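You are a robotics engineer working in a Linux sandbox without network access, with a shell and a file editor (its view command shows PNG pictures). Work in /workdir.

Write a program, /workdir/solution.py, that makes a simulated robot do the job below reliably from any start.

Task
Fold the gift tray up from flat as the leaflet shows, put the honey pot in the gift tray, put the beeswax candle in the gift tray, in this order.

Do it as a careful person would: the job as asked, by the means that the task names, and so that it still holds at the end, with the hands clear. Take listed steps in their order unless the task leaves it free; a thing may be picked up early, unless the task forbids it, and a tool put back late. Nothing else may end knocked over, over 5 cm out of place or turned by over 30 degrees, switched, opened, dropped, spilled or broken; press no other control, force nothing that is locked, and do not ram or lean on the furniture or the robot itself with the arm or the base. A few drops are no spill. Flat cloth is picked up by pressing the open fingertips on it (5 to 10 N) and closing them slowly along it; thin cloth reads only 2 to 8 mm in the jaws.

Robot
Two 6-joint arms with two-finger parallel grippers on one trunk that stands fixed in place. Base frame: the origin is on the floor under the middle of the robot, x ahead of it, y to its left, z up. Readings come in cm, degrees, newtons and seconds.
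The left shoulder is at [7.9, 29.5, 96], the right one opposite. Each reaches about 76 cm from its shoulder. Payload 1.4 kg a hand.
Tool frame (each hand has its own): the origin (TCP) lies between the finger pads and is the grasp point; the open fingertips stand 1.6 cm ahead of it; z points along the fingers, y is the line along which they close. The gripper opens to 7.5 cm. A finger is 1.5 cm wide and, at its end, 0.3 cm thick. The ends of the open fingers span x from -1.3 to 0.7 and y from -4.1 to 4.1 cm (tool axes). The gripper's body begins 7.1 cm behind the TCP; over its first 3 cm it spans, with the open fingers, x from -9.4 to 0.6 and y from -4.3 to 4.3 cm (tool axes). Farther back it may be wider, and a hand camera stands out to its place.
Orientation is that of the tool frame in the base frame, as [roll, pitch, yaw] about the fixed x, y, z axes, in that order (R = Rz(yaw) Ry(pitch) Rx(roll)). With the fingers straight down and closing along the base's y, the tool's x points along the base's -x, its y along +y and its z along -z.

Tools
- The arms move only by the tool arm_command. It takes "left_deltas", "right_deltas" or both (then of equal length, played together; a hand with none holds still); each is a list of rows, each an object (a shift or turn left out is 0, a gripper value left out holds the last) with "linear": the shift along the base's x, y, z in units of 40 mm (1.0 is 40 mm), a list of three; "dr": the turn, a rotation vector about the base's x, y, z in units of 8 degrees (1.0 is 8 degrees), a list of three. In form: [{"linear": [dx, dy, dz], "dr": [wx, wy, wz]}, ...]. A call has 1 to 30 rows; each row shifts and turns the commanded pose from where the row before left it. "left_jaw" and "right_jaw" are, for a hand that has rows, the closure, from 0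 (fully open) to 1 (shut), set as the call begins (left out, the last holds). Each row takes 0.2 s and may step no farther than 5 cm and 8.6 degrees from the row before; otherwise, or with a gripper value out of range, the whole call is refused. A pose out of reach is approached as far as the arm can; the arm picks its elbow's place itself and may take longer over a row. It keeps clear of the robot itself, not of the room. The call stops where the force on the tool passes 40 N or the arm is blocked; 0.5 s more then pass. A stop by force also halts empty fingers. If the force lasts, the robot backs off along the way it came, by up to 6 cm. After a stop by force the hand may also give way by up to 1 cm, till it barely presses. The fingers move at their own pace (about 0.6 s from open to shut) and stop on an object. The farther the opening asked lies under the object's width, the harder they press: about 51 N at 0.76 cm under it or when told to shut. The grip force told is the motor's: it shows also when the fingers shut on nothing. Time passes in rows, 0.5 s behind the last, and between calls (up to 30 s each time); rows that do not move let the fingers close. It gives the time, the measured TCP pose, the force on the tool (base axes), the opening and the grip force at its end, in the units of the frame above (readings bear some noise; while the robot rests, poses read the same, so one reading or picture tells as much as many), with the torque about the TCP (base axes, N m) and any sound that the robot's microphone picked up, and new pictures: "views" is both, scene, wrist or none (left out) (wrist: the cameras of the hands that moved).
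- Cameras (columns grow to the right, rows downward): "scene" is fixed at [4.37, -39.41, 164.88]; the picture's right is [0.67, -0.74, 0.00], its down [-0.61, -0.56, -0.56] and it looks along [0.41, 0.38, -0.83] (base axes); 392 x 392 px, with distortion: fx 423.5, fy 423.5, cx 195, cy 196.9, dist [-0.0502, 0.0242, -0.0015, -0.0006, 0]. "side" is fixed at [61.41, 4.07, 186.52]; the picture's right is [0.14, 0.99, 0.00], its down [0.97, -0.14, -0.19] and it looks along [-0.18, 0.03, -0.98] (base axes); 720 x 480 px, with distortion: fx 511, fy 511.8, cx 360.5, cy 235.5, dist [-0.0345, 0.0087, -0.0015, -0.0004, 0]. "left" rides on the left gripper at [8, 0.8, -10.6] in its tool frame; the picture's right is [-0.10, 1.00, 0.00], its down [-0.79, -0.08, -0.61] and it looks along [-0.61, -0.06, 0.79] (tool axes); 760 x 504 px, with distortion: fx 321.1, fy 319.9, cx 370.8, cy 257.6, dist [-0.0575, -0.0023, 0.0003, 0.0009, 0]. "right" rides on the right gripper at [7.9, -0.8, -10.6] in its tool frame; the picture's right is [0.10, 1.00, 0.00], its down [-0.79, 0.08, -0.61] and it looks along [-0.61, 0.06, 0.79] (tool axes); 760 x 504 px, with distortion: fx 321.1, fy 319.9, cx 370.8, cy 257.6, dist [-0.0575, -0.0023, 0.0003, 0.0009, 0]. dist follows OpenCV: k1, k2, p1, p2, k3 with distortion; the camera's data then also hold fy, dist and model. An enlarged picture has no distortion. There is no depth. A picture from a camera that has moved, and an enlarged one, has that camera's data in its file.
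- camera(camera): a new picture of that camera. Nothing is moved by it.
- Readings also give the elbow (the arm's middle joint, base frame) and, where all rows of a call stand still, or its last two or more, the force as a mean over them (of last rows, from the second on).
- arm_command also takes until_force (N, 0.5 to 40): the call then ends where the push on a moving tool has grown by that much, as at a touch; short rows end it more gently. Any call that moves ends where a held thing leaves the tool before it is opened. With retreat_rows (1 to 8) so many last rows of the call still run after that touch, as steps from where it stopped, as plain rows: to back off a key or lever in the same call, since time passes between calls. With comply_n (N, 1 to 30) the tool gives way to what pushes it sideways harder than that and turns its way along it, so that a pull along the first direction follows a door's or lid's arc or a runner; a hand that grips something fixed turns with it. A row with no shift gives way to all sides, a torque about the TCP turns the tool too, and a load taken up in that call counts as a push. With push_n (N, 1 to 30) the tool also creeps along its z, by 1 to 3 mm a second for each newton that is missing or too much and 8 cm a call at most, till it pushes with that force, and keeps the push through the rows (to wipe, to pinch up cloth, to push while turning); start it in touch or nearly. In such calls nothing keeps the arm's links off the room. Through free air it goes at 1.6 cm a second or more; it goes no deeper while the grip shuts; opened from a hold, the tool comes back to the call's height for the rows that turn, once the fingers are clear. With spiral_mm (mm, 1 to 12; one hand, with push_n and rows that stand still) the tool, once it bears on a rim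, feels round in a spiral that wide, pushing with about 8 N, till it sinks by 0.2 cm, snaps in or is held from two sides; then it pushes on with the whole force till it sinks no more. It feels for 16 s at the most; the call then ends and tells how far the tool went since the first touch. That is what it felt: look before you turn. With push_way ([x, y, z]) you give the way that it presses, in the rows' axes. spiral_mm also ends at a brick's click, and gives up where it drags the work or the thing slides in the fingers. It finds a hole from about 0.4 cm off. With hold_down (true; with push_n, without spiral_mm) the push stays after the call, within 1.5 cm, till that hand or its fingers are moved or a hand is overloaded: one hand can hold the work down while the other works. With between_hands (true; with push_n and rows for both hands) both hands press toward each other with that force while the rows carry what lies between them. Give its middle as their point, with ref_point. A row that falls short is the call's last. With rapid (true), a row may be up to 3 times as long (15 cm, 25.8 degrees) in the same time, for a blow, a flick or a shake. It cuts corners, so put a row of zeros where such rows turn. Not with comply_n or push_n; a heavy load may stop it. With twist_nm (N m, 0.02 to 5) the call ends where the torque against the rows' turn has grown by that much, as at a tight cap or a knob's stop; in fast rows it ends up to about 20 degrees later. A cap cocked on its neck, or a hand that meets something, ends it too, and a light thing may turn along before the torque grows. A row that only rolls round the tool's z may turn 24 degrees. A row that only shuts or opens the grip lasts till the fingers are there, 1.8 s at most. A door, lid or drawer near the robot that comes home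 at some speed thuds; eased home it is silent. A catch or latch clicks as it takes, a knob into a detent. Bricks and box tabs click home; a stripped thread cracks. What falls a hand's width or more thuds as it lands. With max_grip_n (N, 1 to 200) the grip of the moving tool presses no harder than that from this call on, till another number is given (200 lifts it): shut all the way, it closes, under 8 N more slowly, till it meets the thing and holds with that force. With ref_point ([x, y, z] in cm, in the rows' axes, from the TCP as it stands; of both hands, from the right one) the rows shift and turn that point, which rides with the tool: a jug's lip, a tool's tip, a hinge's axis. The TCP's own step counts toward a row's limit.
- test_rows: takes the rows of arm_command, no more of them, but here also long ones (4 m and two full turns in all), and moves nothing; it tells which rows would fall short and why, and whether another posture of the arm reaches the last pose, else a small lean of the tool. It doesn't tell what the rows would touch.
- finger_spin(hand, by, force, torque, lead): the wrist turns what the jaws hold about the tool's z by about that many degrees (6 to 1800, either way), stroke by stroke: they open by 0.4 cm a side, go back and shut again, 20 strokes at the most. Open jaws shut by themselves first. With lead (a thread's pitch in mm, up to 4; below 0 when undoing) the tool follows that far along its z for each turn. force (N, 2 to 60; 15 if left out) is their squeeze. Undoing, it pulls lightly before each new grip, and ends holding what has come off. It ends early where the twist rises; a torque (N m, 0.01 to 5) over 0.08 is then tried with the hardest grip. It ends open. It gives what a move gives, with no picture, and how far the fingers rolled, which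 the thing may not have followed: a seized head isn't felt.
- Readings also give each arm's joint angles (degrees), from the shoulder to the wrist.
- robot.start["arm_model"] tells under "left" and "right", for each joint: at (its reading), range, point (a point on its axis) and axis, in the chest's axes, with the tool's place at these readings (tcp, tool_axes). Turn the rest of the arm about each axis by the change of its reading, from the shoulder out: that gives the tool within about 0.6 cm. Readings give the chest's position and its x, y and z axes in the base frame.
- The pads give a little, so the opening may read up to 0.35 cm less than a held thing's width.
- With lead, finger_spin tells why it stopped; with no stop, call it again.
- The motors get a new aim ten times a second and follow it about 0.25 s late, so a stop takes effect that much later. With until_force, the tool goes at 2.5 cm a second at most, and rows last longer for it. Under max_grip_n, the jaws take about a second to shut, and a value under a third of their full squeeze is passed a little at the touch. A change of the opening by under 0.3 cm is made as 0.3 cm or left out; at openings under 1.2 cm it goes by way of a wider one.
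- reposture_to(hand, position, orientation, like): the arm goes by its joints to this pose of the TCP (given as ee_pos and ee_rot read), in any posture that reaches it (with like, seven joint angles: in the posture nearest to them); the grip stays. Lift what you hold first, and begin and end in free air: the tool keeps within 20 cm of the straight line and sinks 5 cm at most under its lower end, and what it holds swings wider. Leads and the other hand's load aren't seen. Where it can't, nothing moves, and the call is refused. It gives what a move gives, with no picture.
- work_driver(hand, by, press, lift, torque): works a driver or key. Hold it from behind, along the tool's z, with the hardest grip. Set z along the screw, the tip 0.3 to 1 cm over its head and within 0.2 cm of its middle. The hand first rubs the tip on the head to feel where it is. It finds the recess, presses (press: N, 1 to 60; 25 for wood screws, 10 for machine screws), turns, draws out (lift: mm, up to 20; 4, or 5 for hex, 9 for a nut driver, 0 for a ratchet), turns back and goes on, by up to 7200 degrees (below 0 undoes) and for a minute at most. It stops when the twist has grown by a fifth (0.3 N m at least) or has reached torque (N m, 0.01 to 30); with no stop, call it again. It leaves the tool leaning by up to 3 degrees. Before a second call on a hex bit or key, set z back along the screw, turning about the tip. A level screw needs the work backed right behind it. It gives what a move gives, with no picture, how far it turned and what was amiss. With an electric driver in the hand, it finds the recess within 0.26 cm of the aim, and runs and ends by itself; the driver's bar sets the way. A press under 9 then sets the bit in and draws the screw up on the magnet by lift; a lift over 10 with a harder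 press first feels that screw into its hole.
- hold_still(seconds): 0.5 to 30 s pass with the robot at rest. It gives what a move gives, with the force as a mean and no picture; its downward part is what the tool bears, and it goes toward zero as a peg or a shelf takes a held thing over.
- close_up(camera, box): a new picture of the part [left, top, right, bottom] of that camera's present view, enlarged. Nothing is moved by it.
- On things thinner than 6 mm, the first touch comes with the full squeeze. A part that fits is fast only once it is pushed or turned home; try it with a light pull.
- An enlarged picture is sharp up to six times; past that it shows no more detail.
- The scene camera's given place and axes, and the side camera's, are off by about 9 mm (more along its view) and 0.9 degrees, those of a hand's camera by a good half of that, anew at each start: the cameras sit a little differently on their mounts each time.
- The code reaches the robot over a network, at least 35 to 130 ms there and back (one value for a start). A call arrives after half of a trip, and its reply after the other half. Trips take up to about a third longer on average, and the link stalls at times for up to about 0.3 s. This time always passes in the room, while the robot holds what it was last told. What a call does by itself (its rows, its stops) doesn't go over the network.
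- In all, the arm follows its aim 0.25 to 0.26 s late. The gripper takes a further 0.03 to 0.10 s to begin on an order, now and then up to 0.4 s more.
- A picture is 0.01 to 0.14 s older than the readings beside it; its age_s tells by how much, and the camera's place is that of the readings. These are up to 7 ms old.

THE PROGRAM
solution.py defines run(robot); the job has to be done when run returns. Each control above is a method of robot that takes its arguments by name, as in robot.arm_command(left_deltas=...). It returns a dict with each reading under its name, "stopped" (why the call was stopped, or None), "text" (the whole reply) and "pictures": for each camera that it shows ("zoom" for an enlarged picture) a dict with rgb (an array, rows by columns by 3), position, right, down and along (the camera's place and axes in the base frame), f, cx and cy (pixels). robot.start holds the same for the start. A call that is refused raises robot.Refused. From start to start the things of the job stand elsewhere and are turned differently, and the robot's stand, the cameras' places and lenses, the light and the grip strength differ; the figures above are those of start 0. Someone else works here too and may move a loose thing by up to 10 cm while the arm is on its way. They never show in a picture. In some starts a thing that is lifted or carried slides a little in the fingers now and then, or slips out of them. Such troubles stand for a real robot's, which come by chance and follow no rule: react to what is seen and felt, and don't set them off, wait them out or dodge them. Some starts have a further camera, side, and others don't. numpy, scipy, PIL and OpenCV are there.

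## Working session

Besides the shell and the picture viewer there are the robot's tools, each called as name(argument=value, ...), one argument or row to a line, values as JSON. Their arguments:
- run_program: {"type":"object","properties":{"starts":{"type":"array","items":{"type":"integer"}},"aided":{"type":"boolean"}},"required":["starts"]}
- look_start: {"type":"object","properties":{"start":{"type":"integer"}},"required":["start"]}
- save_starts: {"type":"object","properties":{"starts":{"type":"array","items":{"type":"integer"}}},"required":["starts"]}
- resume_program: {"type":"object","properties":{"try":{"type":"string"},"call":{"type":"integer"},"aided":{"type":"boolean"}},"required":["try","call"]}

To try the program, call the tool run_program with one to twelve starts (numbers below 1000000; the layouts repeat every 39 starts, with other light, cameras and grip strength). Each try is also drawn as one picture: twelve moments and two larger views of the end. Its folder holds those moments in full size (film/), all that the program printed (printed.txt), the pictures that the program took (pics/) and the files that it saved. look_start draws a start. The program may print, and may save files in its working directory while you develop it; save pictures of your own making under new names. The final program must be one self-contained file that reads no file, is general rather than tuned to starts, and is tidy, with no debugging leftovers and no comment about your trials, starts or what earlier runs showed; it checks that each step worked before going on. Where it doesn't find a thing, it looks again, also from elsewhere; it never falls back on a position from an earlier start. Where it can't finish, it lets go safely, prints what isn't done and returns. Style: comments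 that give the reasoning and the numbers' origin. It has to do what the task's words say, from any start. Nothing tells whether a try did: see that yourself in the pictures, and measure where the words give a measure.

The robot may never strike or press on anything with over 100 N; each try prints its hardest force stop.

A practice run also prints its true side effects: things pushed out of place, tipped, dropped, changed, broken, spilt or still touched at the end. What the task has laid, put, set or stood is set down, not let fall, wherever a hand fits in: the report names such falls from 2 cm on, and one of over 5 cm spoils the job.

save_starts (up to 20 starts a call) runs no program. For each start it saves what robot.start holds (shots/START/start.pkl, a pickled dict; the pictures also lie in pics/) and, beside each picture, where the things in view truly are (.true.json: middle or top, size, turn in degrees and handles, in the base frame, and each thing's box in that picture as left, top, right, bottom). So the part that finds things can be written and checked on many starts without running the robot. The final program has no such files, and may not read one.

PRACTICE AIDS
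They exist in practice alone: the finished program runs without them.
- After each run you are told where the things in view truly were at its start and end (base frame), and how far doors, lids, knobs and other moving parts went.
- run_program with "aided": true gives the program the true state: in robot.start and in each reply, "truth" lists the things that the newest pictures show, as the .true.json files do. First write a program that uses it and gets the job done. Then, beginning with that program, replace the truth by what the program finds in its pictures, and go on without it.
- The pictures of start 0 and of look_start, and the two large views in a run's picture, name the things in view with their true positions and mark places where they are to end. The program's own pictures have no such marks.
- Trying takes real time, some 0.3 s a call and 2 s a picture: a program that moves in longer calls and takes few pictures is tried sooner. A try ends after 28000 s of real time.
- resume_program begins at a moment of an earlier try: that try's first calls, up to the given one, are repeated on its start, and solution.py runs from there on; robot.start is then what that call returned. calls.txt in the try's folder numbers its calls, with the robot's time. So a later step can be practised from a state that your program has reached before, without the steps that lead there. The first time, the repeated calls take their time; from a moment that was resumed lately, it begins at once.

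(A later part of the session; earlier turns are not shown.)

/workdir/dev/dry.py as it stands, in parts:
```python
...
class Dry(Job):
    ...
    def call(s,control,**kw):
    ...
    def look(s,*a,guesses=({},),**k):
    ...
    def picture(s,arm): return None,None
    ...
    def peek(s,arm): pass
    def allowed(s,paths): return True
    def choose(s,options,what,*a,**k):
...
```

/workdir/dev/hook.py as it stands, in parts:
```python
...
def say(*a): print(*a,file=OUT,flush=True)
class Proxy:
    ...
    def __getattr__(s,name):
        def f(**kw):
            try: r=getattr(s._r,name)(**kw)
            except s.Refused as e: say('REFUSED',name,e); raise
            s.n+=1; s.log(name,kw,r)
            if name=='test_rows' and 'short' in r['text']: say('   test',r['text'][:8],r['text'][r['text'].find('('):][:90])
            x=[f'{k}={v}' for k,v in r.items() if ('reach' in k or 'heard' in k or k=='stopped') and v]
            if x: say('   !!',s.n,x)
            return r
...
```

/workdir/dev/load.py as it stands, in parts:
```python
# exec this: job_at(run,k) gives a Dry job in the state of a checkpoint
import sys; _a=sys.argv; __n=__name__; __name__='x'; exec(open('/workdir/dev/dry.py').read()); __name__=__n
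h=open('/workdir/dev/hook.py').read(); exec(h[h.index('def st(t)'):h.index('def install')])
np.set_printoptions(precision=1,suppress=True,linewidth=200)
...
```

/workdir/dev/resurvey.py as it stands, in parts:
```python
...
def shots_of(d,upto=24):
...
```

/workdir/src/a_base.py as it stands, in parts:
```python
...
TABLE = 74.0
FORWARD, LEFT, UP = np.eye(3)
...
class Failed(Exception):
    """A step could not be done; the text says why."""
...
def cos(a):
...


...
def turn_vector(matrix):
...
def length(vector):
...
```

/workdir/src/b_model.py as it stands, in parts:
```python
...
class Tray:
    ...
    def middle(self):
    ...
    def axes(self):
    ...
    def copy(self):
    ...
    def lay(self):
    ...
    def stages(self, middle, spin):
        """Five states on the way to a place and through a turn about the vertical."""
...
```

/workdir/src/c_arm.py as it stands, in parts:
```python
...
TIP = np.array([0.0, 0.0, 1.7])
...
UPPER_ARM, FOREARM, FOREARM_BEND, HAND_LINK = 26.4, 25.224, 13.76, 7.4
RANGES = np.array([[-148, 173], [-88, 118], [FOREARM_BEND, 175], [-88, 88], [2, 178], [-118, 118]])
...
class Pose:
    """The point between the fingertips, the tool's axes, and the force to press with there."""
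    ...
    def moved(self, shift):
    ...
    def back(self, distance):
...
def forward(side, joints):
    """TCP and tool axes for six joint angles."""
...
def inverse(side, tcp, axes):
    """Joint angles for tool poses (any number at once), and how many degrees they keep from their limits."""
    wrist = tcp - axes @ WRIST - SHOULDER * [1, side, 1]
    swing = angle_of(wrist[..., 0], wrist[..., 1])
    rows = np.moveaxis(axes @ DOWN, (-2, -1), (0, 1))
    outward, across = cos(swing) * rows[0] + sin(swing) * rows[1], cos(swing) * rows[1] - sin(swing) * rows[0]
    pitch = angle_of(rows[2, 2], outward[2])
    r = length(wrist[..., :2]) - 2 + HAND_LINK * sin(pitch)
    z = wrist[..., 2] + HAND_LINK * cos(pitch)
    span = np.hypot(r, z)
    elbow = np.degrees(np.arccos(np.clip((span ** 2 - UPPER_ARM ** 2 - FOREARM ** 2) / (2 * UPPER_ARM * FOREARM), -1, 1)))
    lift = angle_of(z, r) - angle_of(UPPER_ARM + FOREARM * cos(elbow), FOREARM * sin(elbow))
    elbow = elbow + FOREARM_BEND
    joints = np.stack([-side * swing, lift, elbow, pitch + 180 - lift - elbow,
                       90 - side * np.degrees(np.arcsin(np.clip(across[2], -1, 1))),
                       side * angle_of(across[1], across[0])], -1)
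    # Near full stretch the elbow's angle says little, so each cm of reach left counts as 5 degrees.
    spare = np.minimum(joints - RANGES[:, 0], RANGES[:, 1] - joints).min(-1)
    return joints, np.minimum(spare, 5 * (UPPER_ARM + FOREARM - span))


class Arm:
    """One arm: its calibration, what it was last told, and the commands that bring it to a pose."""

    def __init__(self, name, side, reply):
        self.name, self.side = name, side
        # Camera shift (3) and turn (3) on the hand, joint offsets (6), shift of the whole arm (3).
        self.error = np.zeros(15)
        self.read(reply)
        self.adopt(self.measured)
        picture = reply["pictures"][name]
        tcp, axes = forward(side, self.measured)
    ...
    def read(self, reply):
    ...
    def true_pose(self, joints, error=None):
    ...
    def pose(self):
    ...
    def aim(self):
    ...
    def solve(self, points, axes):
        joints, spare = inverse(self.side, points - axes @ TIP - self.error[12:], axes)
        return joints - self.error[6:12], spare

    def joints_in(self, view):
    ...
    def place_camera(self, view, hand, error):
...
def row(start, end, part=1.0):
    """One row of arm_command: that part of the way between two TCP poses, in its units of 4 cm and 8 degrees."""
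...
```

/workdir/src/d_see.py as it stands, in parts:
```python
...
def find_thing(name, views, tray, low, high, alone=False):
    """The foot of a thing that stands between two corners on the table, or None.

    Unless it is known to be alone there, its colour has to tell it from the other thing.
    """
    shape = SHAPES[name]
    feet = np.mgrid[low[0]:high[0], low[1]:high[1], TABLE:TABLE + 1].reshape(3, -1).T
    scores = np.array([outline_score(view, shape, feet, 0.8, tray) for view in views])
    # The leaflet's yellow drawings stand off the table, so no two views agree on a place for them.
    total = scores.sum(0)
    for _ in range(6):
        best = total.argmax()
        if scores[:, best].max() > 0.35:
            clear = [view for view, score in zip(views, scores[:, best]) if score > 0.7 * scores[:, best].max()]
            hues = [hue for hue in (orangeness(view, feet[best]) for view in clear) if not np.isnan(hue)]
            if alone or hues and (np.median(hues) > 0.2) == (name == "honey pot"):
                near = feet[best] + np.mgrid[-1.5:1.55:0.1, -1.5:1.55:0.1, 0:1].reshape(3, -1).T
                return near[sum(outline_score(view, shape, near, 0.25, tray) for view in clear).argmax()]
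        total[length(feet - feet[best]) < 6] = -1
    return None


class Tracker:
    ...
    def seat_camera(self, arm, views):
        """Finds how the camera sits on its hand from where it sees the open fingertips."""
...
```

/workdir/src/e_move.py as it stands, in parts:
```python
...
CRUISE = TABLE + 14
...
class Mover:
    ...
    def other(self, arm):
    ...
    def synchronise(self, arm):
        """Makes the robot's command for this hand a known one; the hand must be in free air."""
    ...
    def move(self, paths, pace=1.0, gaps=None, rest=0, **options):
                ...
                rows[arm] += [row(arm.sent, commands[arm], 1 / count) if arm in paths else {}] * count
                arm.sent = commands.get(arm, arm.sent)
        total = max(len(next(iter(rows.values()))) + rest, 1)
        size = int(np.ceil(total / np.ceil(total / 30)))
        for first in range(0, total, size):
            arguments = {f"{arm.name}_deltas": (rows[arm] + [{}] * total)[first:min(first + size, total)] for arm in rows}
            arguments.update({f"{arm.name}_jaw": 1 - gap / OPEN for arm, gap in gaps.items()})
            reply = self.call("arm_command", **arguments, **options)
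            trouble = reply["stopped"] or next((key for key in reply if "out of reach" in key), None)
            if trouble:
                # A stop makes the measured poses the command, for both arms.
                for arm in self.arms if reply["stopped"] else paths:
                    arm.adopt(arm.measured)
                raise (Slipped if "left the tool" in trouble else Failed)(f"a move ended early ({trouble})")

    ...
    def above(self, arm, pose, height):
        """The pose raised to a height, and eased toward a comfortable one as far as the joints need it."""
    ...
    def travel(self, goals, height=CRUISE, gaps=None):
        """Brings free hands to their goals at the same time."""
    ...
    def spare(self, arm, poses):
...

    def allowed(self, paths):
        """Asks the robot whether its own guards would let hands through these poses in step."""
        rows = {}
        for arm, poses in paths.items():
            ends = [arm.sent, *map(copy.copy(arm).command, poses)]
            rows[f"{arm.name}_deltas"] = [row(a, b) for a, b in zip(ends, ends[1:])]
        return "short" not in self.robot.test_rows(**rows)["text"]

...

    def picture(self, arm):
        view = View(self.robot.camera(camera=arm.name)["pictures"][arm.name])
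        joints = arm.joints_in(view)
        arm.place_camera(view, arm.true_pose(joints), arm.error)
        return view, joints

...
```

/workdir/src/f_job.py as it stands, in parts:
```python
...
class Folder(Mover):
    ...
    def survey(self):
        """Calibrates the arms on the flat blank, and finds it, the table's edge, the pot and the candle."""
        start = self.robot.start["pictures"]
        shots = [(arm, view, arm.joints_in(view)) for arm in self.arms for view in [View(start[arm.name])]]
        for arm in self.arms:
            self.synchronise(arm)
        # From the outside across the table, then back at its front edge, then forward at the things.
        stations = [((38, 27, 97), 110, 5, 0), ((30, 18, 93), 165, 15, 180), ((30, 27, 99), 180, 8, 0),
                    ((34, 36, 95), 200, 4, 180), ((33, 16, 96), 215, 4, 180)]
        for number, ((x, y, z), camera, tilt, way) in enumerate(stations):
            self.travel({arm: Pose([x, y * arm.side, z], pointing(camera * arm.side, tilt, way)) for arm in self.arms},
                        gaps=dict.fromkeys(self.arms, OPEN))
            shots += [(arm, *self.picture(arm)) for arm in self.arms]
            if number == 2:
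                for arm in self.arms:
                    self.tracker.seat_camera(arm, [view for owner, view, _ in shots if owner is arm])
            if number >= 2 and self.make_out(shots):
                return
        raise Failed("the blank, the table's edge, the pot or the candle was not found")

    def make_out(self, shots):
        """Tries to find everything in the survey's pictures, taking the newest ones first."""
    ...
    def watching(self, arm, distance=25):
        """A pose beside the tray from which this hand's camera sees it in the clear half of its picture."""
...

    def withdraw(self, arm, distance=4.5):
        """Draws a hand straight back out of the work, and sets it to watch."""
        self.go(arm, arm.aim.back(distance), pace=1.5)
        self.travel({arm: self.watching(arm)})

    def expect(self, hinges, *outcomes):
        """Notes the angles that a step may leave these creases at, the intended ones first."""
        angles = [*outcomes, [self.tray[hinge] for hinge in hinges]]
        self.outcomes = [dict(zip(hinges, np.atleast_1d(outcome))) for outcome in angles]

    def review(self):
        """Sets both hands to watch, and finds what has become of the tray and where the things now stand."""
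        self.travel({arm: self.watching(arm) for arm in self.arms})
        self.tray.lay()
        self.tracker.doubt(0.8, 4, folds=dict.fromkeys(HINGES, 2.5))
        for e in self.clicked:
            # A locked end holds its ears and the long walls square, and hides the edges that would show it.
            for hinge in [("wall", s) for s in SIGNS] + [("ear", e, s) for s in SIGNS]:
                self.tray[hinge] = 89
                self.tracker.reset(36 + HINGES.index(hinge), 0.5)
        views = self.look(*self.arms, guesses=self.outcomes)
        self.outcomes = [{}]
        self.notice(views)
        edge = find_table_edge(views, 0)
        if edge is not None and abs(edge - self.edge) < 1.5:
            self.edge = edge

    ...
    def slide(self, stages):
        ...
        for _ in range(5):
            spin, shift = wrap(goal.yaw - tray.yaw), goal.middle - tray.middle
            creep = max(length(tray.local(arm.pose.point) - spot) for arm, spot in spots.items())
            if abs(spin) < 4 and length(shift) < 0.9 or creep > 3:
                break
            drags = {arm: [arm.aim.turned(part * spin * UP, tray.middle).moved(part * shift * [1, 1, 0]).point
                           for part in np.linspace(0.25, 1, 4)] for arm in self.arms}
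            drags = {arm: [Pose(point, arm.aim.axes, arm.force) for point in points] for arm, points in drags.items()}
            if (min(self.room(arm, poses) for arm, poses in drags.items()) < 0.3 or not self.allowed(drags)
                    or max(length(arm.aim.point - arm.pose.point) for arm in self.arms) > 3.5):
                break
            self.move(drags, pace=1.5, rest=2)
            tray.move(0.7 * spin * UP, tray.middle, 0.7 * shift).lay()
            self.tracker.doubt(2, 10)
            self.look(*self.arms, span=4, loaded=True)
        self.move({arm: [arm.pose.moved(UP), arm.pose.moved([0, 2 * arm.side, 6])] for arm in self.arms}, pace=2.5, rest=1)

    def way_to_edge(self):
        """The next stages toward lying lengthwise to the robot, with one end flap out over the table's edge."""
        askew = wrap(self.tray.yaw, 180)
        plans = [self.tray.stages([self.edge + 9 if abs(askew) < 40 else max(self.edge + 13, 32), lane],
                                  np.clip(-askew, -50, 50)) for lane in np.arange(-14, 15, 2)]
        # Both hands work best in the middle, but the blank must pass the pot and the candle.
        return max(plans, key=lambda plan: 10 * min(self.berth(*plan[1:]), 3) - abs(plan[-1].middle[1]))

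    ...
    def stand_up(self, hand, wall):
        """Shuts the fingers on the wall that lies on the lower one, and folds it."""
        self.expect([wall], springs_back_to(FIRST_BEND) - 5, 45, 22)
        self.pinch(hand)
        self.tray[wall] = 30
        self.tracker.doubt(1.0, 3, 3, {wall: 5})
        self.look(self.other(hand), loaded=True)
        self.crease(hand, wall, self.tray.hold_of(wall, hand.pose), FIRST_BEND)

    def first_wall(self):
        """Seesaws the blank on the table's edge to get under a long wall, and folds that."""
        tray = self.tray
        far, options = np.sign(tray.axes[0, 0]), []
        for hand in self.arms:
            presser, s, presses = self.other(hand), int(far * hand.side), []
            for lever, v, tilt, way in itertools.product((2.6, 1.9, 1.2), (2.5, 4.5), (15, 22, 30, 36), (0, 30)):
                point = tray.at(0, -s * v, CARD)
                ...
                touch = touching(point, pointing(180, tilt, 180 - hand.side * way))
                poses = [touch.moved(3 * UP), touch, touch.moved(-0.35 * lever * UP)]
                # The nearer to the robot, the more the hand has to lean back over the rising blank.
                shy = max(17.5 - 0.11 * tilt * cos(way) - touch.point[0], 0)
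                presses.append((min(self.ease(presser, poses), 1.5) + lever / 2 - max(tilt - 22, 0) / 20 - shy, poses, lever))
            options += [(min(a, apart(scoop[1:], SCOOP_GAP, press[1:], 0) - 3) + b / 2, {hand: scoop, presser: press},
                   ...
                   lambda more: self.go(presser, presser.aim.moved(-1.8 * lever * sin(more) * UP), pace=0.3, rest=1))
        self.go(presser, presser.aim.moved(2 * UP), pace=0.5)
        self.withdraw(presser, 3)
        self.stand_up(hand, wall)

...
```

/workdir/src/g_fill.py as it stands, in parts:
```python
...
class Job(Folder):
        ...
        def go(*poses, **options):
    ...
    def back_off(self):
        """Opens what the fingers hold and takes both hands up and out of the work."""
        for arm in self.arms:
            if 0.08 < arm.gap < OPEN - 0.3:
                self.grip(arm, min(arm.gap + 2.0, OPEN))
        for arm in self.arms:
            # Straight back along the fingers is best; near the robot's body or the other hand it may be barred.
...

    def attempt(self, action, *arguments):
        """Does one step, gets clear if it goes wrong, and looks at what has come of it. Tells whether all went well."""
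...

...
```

```bash
cd /workdir && cat > ed.py <<'E'
def sub(f,a,b,n=1):
    f='/workdir/'+f; s=open(f).read(); assert s.count(a)>=1,(f,a); assert n==0 or s.count(a)==1,(f,a,'many'); open(f,'w').write(s.replace(a,b))
def between(f,a,b,new):
    f='/workdir/'+f; s=open(f).read(); i=s.index(a); j=s.index(b,i) if b else len(s); open(f,'w').write(s[:i]+new+s[j:])
E
python3 - <<'E'
exec(open('/workdir/ed.py').read())
sub('src/d_see.py','(np.median(hues) > 0.2)','(max(hues) > 0.2)')
sub('src/d_see.py','''            hues = [hue for''','''            # From straight above the pot shows only its lid, so one picture of the honey is enough.
            hues = [hue for''')
sub('src/d_see.py','score > 0.7 * scores[:, best].max()','score > 0.6 * scores[:, best].max()')
sub('src/c_arm.py','''    """Joint angles for tool poses (any number at once), and how many degrees they keep from their limits."""''','''    """Joint angles for tool poses (any number at once), and how many cm the arm is short of full stretch."""''')
between('src/c_arm.py','    # Near full stretch','\n\nclass Arm','    return joints, UPPER_ARM + FOREARM - span\n')
sub('src/c_arm.py','''        joints, spare = inverse(self.side, points - axes @ TIP - self.error[12:], axes)
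        return joints - self.error[6:12], spare
''','''        """The joint readings for fingertip poses, and how many degrees they keep from their limits."""
        joints, slack = inverse(self.side, points - axes @ TIP - self.error[12:], axes)
        joints = joints - self.error[6:12]
        # Near full stretch the elbow's angle says little, so each cm of reach left counts as 5 degrees.
        return joints, np.minimum(np.minimum(joints - RANGES[:, 0], RANGES[:, 1] - joints).min(-1), 5 * slack)
''')
sub('src/e_move.py','''            trouble = reply["stopped"] or next((key for key in reply if "out of reach" in key), None)
''','''            # Fingers that only open are sometimes told as out of reach, when the hand merely sags by 3 degrees.
            trouble = reply["stopped"] or next((key for key in reply if "out of reach" in key and paths), None)
''')
between('src/e_move.py','    def allowed(self','    def picture(self','''    def objection(self, paths):
        """What the robot's own guards have against taking hands through these poses in step, if anything."""
        rows = {}
        for arm, poses in paths.items():
            if self.spare(arm, poses) < 0.5:
                return f"{arm.name} hand cannot reach"
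            ends = [arm.sent, *map(copy.copy(arm).command, poses)]
            rows[f"{arm.name}_deltas"] = [row(a, b) for a, b in zip(ends, ends[1:])]
        text = self.call("test_rows", **rows)["text"]
        return text if "short" in text else ""

    def choose(self, options, what):
        """The best of (score, {arm: poses}, ...) that the robot allows, together with the way there."""
        options = sorted((option for option in options if option[0] > 0),
                         key=lambda option: -option[0] * self.dice.uniform(1, self.variety))
        barred, asked = set(), 0
        for _, paths, *more in options:
            marks = {arm: (arm, poses[-1].point.tobytes(), poses[-1].axes.tobytes()) for arm, poses in paths.items()}
            if barred.isdisjoint(marks.values()) and (asked := asked + 1) <= 40:
                routes = self.routes({arm: poses[0] for arm, poses in paths.items()})
                objection = self.objection({arm: routes[arm][:-1] + poses for arm, poses in paths.items()})
                if not objection:
                    return paths, *more
                # Unless the hands are in each other's way, a posture that fails will fail with any partner.
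                barred.update(marks[arm] for arm in paths if f"{arm.name} hand" in objection and "other arm" not in objection)
        raise Failed(f"no posture was found to {what}")

''')
sub('src/e_move.py','''        for arm in self.arms:
            arm.read(reply)
        self.heard''','''        for arm in self.arms:
            if f"{arm.name}_ee_pos" in reply:
                arm.read(reply)
        self.heard''')
sub('src/f_job.py','< 0.3 or not self.allowed(drags)','< 0.3 or self.objection(drags)')
sub('src/f_job.py','''        self.travel({arm: self.watching(arm) for arm in self.arms})
        self.tray.lay()''','''        self.travel({arm: self.watching(arm) for arm in self.arms})
        for arm in self.arms:
            if length(arm.pose.point - arm.aim.point) > 1.2 or length(turn_vector(arm.pose.axes @ arm.aim.axes.T)) > 2.2:
                self.synchronise(arm)
        self.tray.lay()''')
sub('src/f_job.py','''        self.look(self.other(hand), loaded=True)
        self.crease''','''        self.look(self.other(hand), loaded=True)
        self.go(self.other(hand), self.watching(self.other(hand), 36), pace=3)
        self.crease''')
sub('src/f_job.py','''        plans = [self.tray.stages([self.edge + 9 if abs(askew) < 40 else max(self.edge + 13, 32), lane],
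                                  np.clip(-askew, -50, 50)) for lane in np.arange(-14, 15, 2)]''','''        # The robot's column, at x = 8.2, stops the blank's end, which is up to 21 cm from its middle.
        x = max(self.edge + (9 if abs(askew) < 40 else 13), 31)
        plans = [self.tray.stages([x, lane], np.clip(-askew, -50, 50)) for lane in np.arange(-14, 15, 2)]''')
sub('src/f_job.py','(15, 22, 30, 36), (0, 30))','(15, 22, 30, 38, 46), (12, 30))')
sub('src/f_job.py','''[touch.moved(3 * UP), touch, touch.moved(-0.35 * lever * UP)]
                # The nearer to the robot, the more the hand has to lean back over the rising blank.
                shy = max(17.5 - 0.11 * tilt * cos(way) - touch.point[0], 0)
''','''[touch.moved([3.5, 0, 3]), touch, touch.moved(-0.6 * lever * UP)]
                # The nearer to the robot, the more its guard makes the hand lean back over the rising blank.
                tcp = forward(presser.side, presser.solve(touch.point, touch.axes)[0])[0]
                shy = max(19 - 0.08 * tilt + way / 30 - tcp[0], 0)
''')
sub('src/f_job.py','''        self.go(presser, presser.aim.moved(2 * UP), pace=0.5)
        self.withdraw(presser, 3)
''','''        self.go(presser, paths[presser][1].moved(0.7 * UP), paths[presser][0], pace=0.5)
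        self.travel({presser: self.watching(presser)})
''')
between('src/f_job.py','    def withdraw(self','    def expect(self','')
sub('src/f_job.py','''            self.travel({arm: Pose([x, y * arm.side, z], pointing''','''            x, y = [x, y] + min(self.variety - 1, 1) * self.dice.uniform(0, 6, 2)
            self.travel({arm: Pose([x, y * arm.side, z], pointing''')
between('src/g_fill.py','        for arm in self.arms:\n            # Straight back','    def attempt(','''        for arm in 2 * sorted(self.arms, key=lambda arm: -arm.pose.point[2]):
            # Straight back along the fingers is best; near the robot's body or the other hand it may be barred.
            for out in [arm.pose.back(3), *(arm.pose.moved([x, y * arm.side, 3]) for x, y in ((0, 0), (3, 0), (1, 3)))]:
                way = [self.above(arm, out, height) for height in (TABLE, TABLE + 9, CRUISE)]
                way.append(self.above(arm, way[-1].moved(max(26 - arm.side * out.point[1], 0) * arm.side * LEFT), CRUISE))
                if length(arm.pose.point - way[-1].point) > 6 and not self.objection({arm: way}):
                    with contextlib.suppress(Failed):
                        self.go(arm, *way, pace=1.5)
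        for arm in self.arms:
            self.synchronise(arm)

''')
sub('dev/dry.py','def allowed(s,paths): return True','def objection(s,paths): return next((a.name+" hand" for a,p in paths.items() if s.spare(a,p)<0.5),"")')
sub('dev/hook.py',"say('   test',r['text'][:8],r['text'][r['text'].find('('):][:90])","say('   test',r['text'][:5],r['text'][r['text'].find('('):][:70])")
E
grep -n "withdraw\|allowed\|inverse(" src/*.py | cut -c1-140
python3 - <<'E'
import sys; __name__='x'; exec(open('/workdir/dev/resurvey.py').read())
for d in sorted(glob.glob('/workdir/runs/04[89]*')):
    d=d.split('/')[-1]; j,shots,start=shots_of(d,15); shots=shots[:8]
    for a,v,q in shots: a.place_camera(v,a.true_pose(q),a.error)
    for a in j.arms: j.tracker.seat_camera(a,[v for o,v,_ in shots[:8] if o is a])
    ok=j.make_out(shots); T={t['name']:np.array(t['centre'][:2]) for t in start['truth']}
    print(d,ok,'%.1f'%j.edge,j.tray.middle[:2]-T['gift tray'],*[f[:2]-T[n] for n,f in j.things.items()])
E
```

```text
src/c_arm.py:66:def inverse(side, tcp, axes):
src/c_arm.py:100:        self.measured = inverse(self.side, np.array(reply[self.name + "_ee_pos"], float), axes)[0]
src/c_arm.py:123:        joints, slack = inverse(self.side, points - axes @ TIP - self.error[12:], axes)
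src/c_arm.py:131:        return inverse(self.side, view.position - axes @ self.mount[0], axes)[0]Traceback (most recent call last):
  File "<stdin>", line 6, in <module>
KeyError: 'centre'
```

```bash
cd /workdir && wc -l src/*.py && cat src/g_fill.py
```

```text
   56 src/a_base.py
  175 src/b_model.py
  155 src/c_arm.py
  343 src/d_see.py
  286 src/e_move.py
  543 src/f_job.py
  155 src/g_fill.py
 1713 total


# ---------------------------------------------------------------- filling the tray

# Each thing is gripped at this height: the pot at its middle, the domed candle where it is widest.
GRIP_HEIGHT = {"honey pot": 3.0, "beeswax candle": 1.4}
# The two stand this far from the middle of the tray, whose inside is 16 cm long.
SPOT = 3.6
# The pot's weight pulls the hand 1.5 cm under these heights.
LOW, OVER_THE_WALL, HOVER = 3.0, END_HEIGHT + 3.0, 9.5


def width_of(name):
    return 2 * SHAPES[name][..., 0].max()


class Job(Folder):
    def ways_in(self, name):
        """(score, arm, poses) to pick a thing up, carry it low to the tray, lift it over the wall and set it down."""
        tray, foot, ways = self.tray, self.things[name], []
        arm = self.arm(foot[1] - tray.middle[1])
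        spot = max((tray.at(u, 0, CARD) for u in (-SPOT, SPOT)),
                   key=lambda spot: sum(length(spot - self.things[other]) for other in self.placed) - length(spot - foot) / 10)
        outside = [point for point in np.linspace(foot, spot, 40) if (abs(tray.local(point)[:2]) > [14, 11]).any()]
        beside = [foot, *outside][-1]
        # The fingers lean only about their closing line, so that the pads lie flat on the thing's sides.
        for camera, tilt in itertools.product(range(0, 360, 20), (0, 12, 24, 36, 48)):
            grasp = Pose(foot + GRIP_HEIGHT[name] * UP, pointing(camera, tilt, camera + 180)).back(-0.7)
            pick = [grasp.back(HOVER), grasp]
            a = self.ease(arm, pick, OPEN, tray, name)
            for spin in range(-100, 101, 20) if a > 0 else ():
                carry = [grasp.turned(part * spin * UP, foot).moved(place - foot + lift * UP) for part, place, lift in (
                    (0.5, (foot + beside) / 2, LOW), (1, beside, LOW), (1, beside, OVER_THE_WALL),
                    (1, spot, OVER_THE_WALL - CARD), (1, spot, 0))]
                b = self.ease(arm, carry, width_of(name) + 1.6, tray, name)
                ways.append((min(a, b) + (a + b) / 10 - tilt / 100 - abs(spin) / 500 if b > 0 else b, arm, pick + carry))
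        return ways

    def seek(self, arm, name):
        """Looks for a thing that is not where it was, from several sides and ever farther round."""
        foot = self.things[name]
        for camera, shift in (180, 0), (180 - 60 * arm.side, 8), (180 + 60 * arm.side, -8):
            self.travel({arm: self.above(arm, Pose(foot + [-4, shift * arm.side, 0], pointing(camera)), CRUISE + 8)})
            if name in self.notice([self.picture(arm)[0]], 25):
                return
        raise Failed(f"the {name} was not seen")

    def put_in(self, name):
        """Stands the pot or the candle in the tray."""
        planned, shift = self.things[name], np.zeros(3)
        arm, (_, grasp, *carry) = self.begin_alone(self.ways_in(name), f"put the {name} in the tray", OPEN)
        # It may be moved while the hand is on its way, so the last look is from just above it.
        for distance in HOVER, 6.0:
            self.go(arm, grasp.moved(shift).back(distance), rest=1)
            if name not in self.notice([self.picture(arm)[0]]):
                return self.seek(arm, name)
            shift = self.things[name] - planned
            if length(shift) > 2.5:
                return
        grasp = grasp.moved(shift)
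        self.go(arm, grasp.back(6.0), grasp.back(1.5))
        self.go(arm, grasp, pace=0.4, rest=1)
        self.grip(arm, 0, 25)
        try:
            self.carry(arm, name, grasp, carry)
        except Failed:
            if self.holds(arm, name):
                self.go(arm, arm.pose, *self.route(arm, grasp.moved(2 * UP), grasp.point[2] + OVER_THE_WALL))
                self.set_down(arm, name, grasp)
            raise

    def holds(self, arm, name):
        return abs(arm.gap - width_of(name)) < 0.8

    def carry(self, arm, name, grasp, way):
        """Takes the gripped thing low over the table to the tray, then over its wall and down into it."""
        def go(*poses, **options):
            if not self.holds(arm, name):
                self.things[name] = np.array([*arm.pose.point[:2], TABLE])
                raise Failed(f"the {name} is not in the fingers")
            self.go(arm, *poses, **options)

        before = self.tray.copy()
        go(grasp.moved(LOW * UP), pace=0.6)
        go(*way[:2], pace=1.5)
        self.look(self.other(arm))
        rise, over, down = self.tray.follow(before, way[2:])
        go(rise, over, rest=1)
        # The weight pulls the soft arm aside by up to a cm, which is made up before the narrow way down.
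        down = down.moved((over.point - arm.pose.point) * [1, 1, 0])
        go(down.moved(2 * UP))
        go(down.moved(UP))
        self.set_down(arm, name, down)
        self.placed.append(name)

    def set_down(self, arm, name, pose):
        """Lowers the held thing till the surface bears it, which going 3 mm too far makes sure of, and lets go."""
        self.go(arm, pose.moved(-0.3 * UP), pace=0.3, rest=2)
        self.things[name] = np.array([*arm.pose.back(0.7).point[:2], TABLE])
        self.go(arm, Pose(arm.pose.point * [1, 1, 0] + arm.aim.point * UP, arm.aim.axes), gap=width_of(name) + 1.6, rest=3)
        self.go(arm, arm.aim.moved(OVER_THE_WALL * UP))

    def next_step(self):
        if len(self.things) < len(SHAPES):
            return (self.survey,)
        return self.next_fold() or next(((self.put_in, name) for name in SHAPES if name not in self.placed), None)

    def back_off(self):
        """Opens what the fingers hold and takes both hands up and out of the work."""
        for arm in self.arms:
            if 0.08 < arm.gap < OPEN - 0.3:
                self.grip(arm, min(arm.gap + 2.0, OPEN))
        for arm in 2 * sorted(self.arms, key=lambda arm: -arm.pose.point[2]):
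            # Straight back along the fingers is best; near the robot's body or the other hand it may be barred.
            for out in [arm.pose.back(3), *(arm.pose.moved([x, y * arm.side, 3]) for x, y in ((0, 0), (3, 0), (1, 3)))]:
                way = [self.above(arm, out, height) for height in (TABLE, TABLE + 9, CRUISE)]
                way.append(self.above(arm, way[-1].moved(max(26 - arm.side * out.point[1], 0) * arm.side * LEFT), CRUISE))
                if length(arm.pose.point - way[-1].point) > 6 and not self.objection({arm: way}):
                    with contextlib.suppress(Failed):
                        self.go(arm, *way, pace=1.5)
        for arm in self.arms:
            self.synchronise(arm)

    def attempt(self, action, *arguments):
        """Does one step, gets clear if it goes wrong, and looks at what has come of it. Tells whether all went well."""
        went_well = True
        try:
            action(*arguments)
        except Failed as failure:
            print(f"{action.__name__}: {failure}")
            went_well = False
            self.back_off()
        if self.edge is not None:
            self.review()
        return went_well

    def work(self):
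        tries, failures = collections.Counter(), collections.Counter()
        while step := self.next_step():
            name = (step[0].__name__, *(part for part in step[1:] if isinstance(part, (int, str))))
            tries[name] += 1
            if tries[name] > (12 if step[0] == self.slide else 6):
                raise Failed(f"{name[0]} did not succeed")
            self.variety = 1 + 0.5 * failures[name]
            failures[name] += not self.attempt(*step)


def run(robot):
    job = Job(robot)
    try:
        job.work()
        print("The tray is folded, with the honey pot and the beeswax candle in it.")
    except Failed as failure:
        left = ["folding the tray"] * (not all(map(job.locked, SIGNS))) + [f"putting the {name} in" for name in SHAPES if name not in job.placed]
        print(f"Stopped because {failure}. Not done: {', '.join(left)}.")
```

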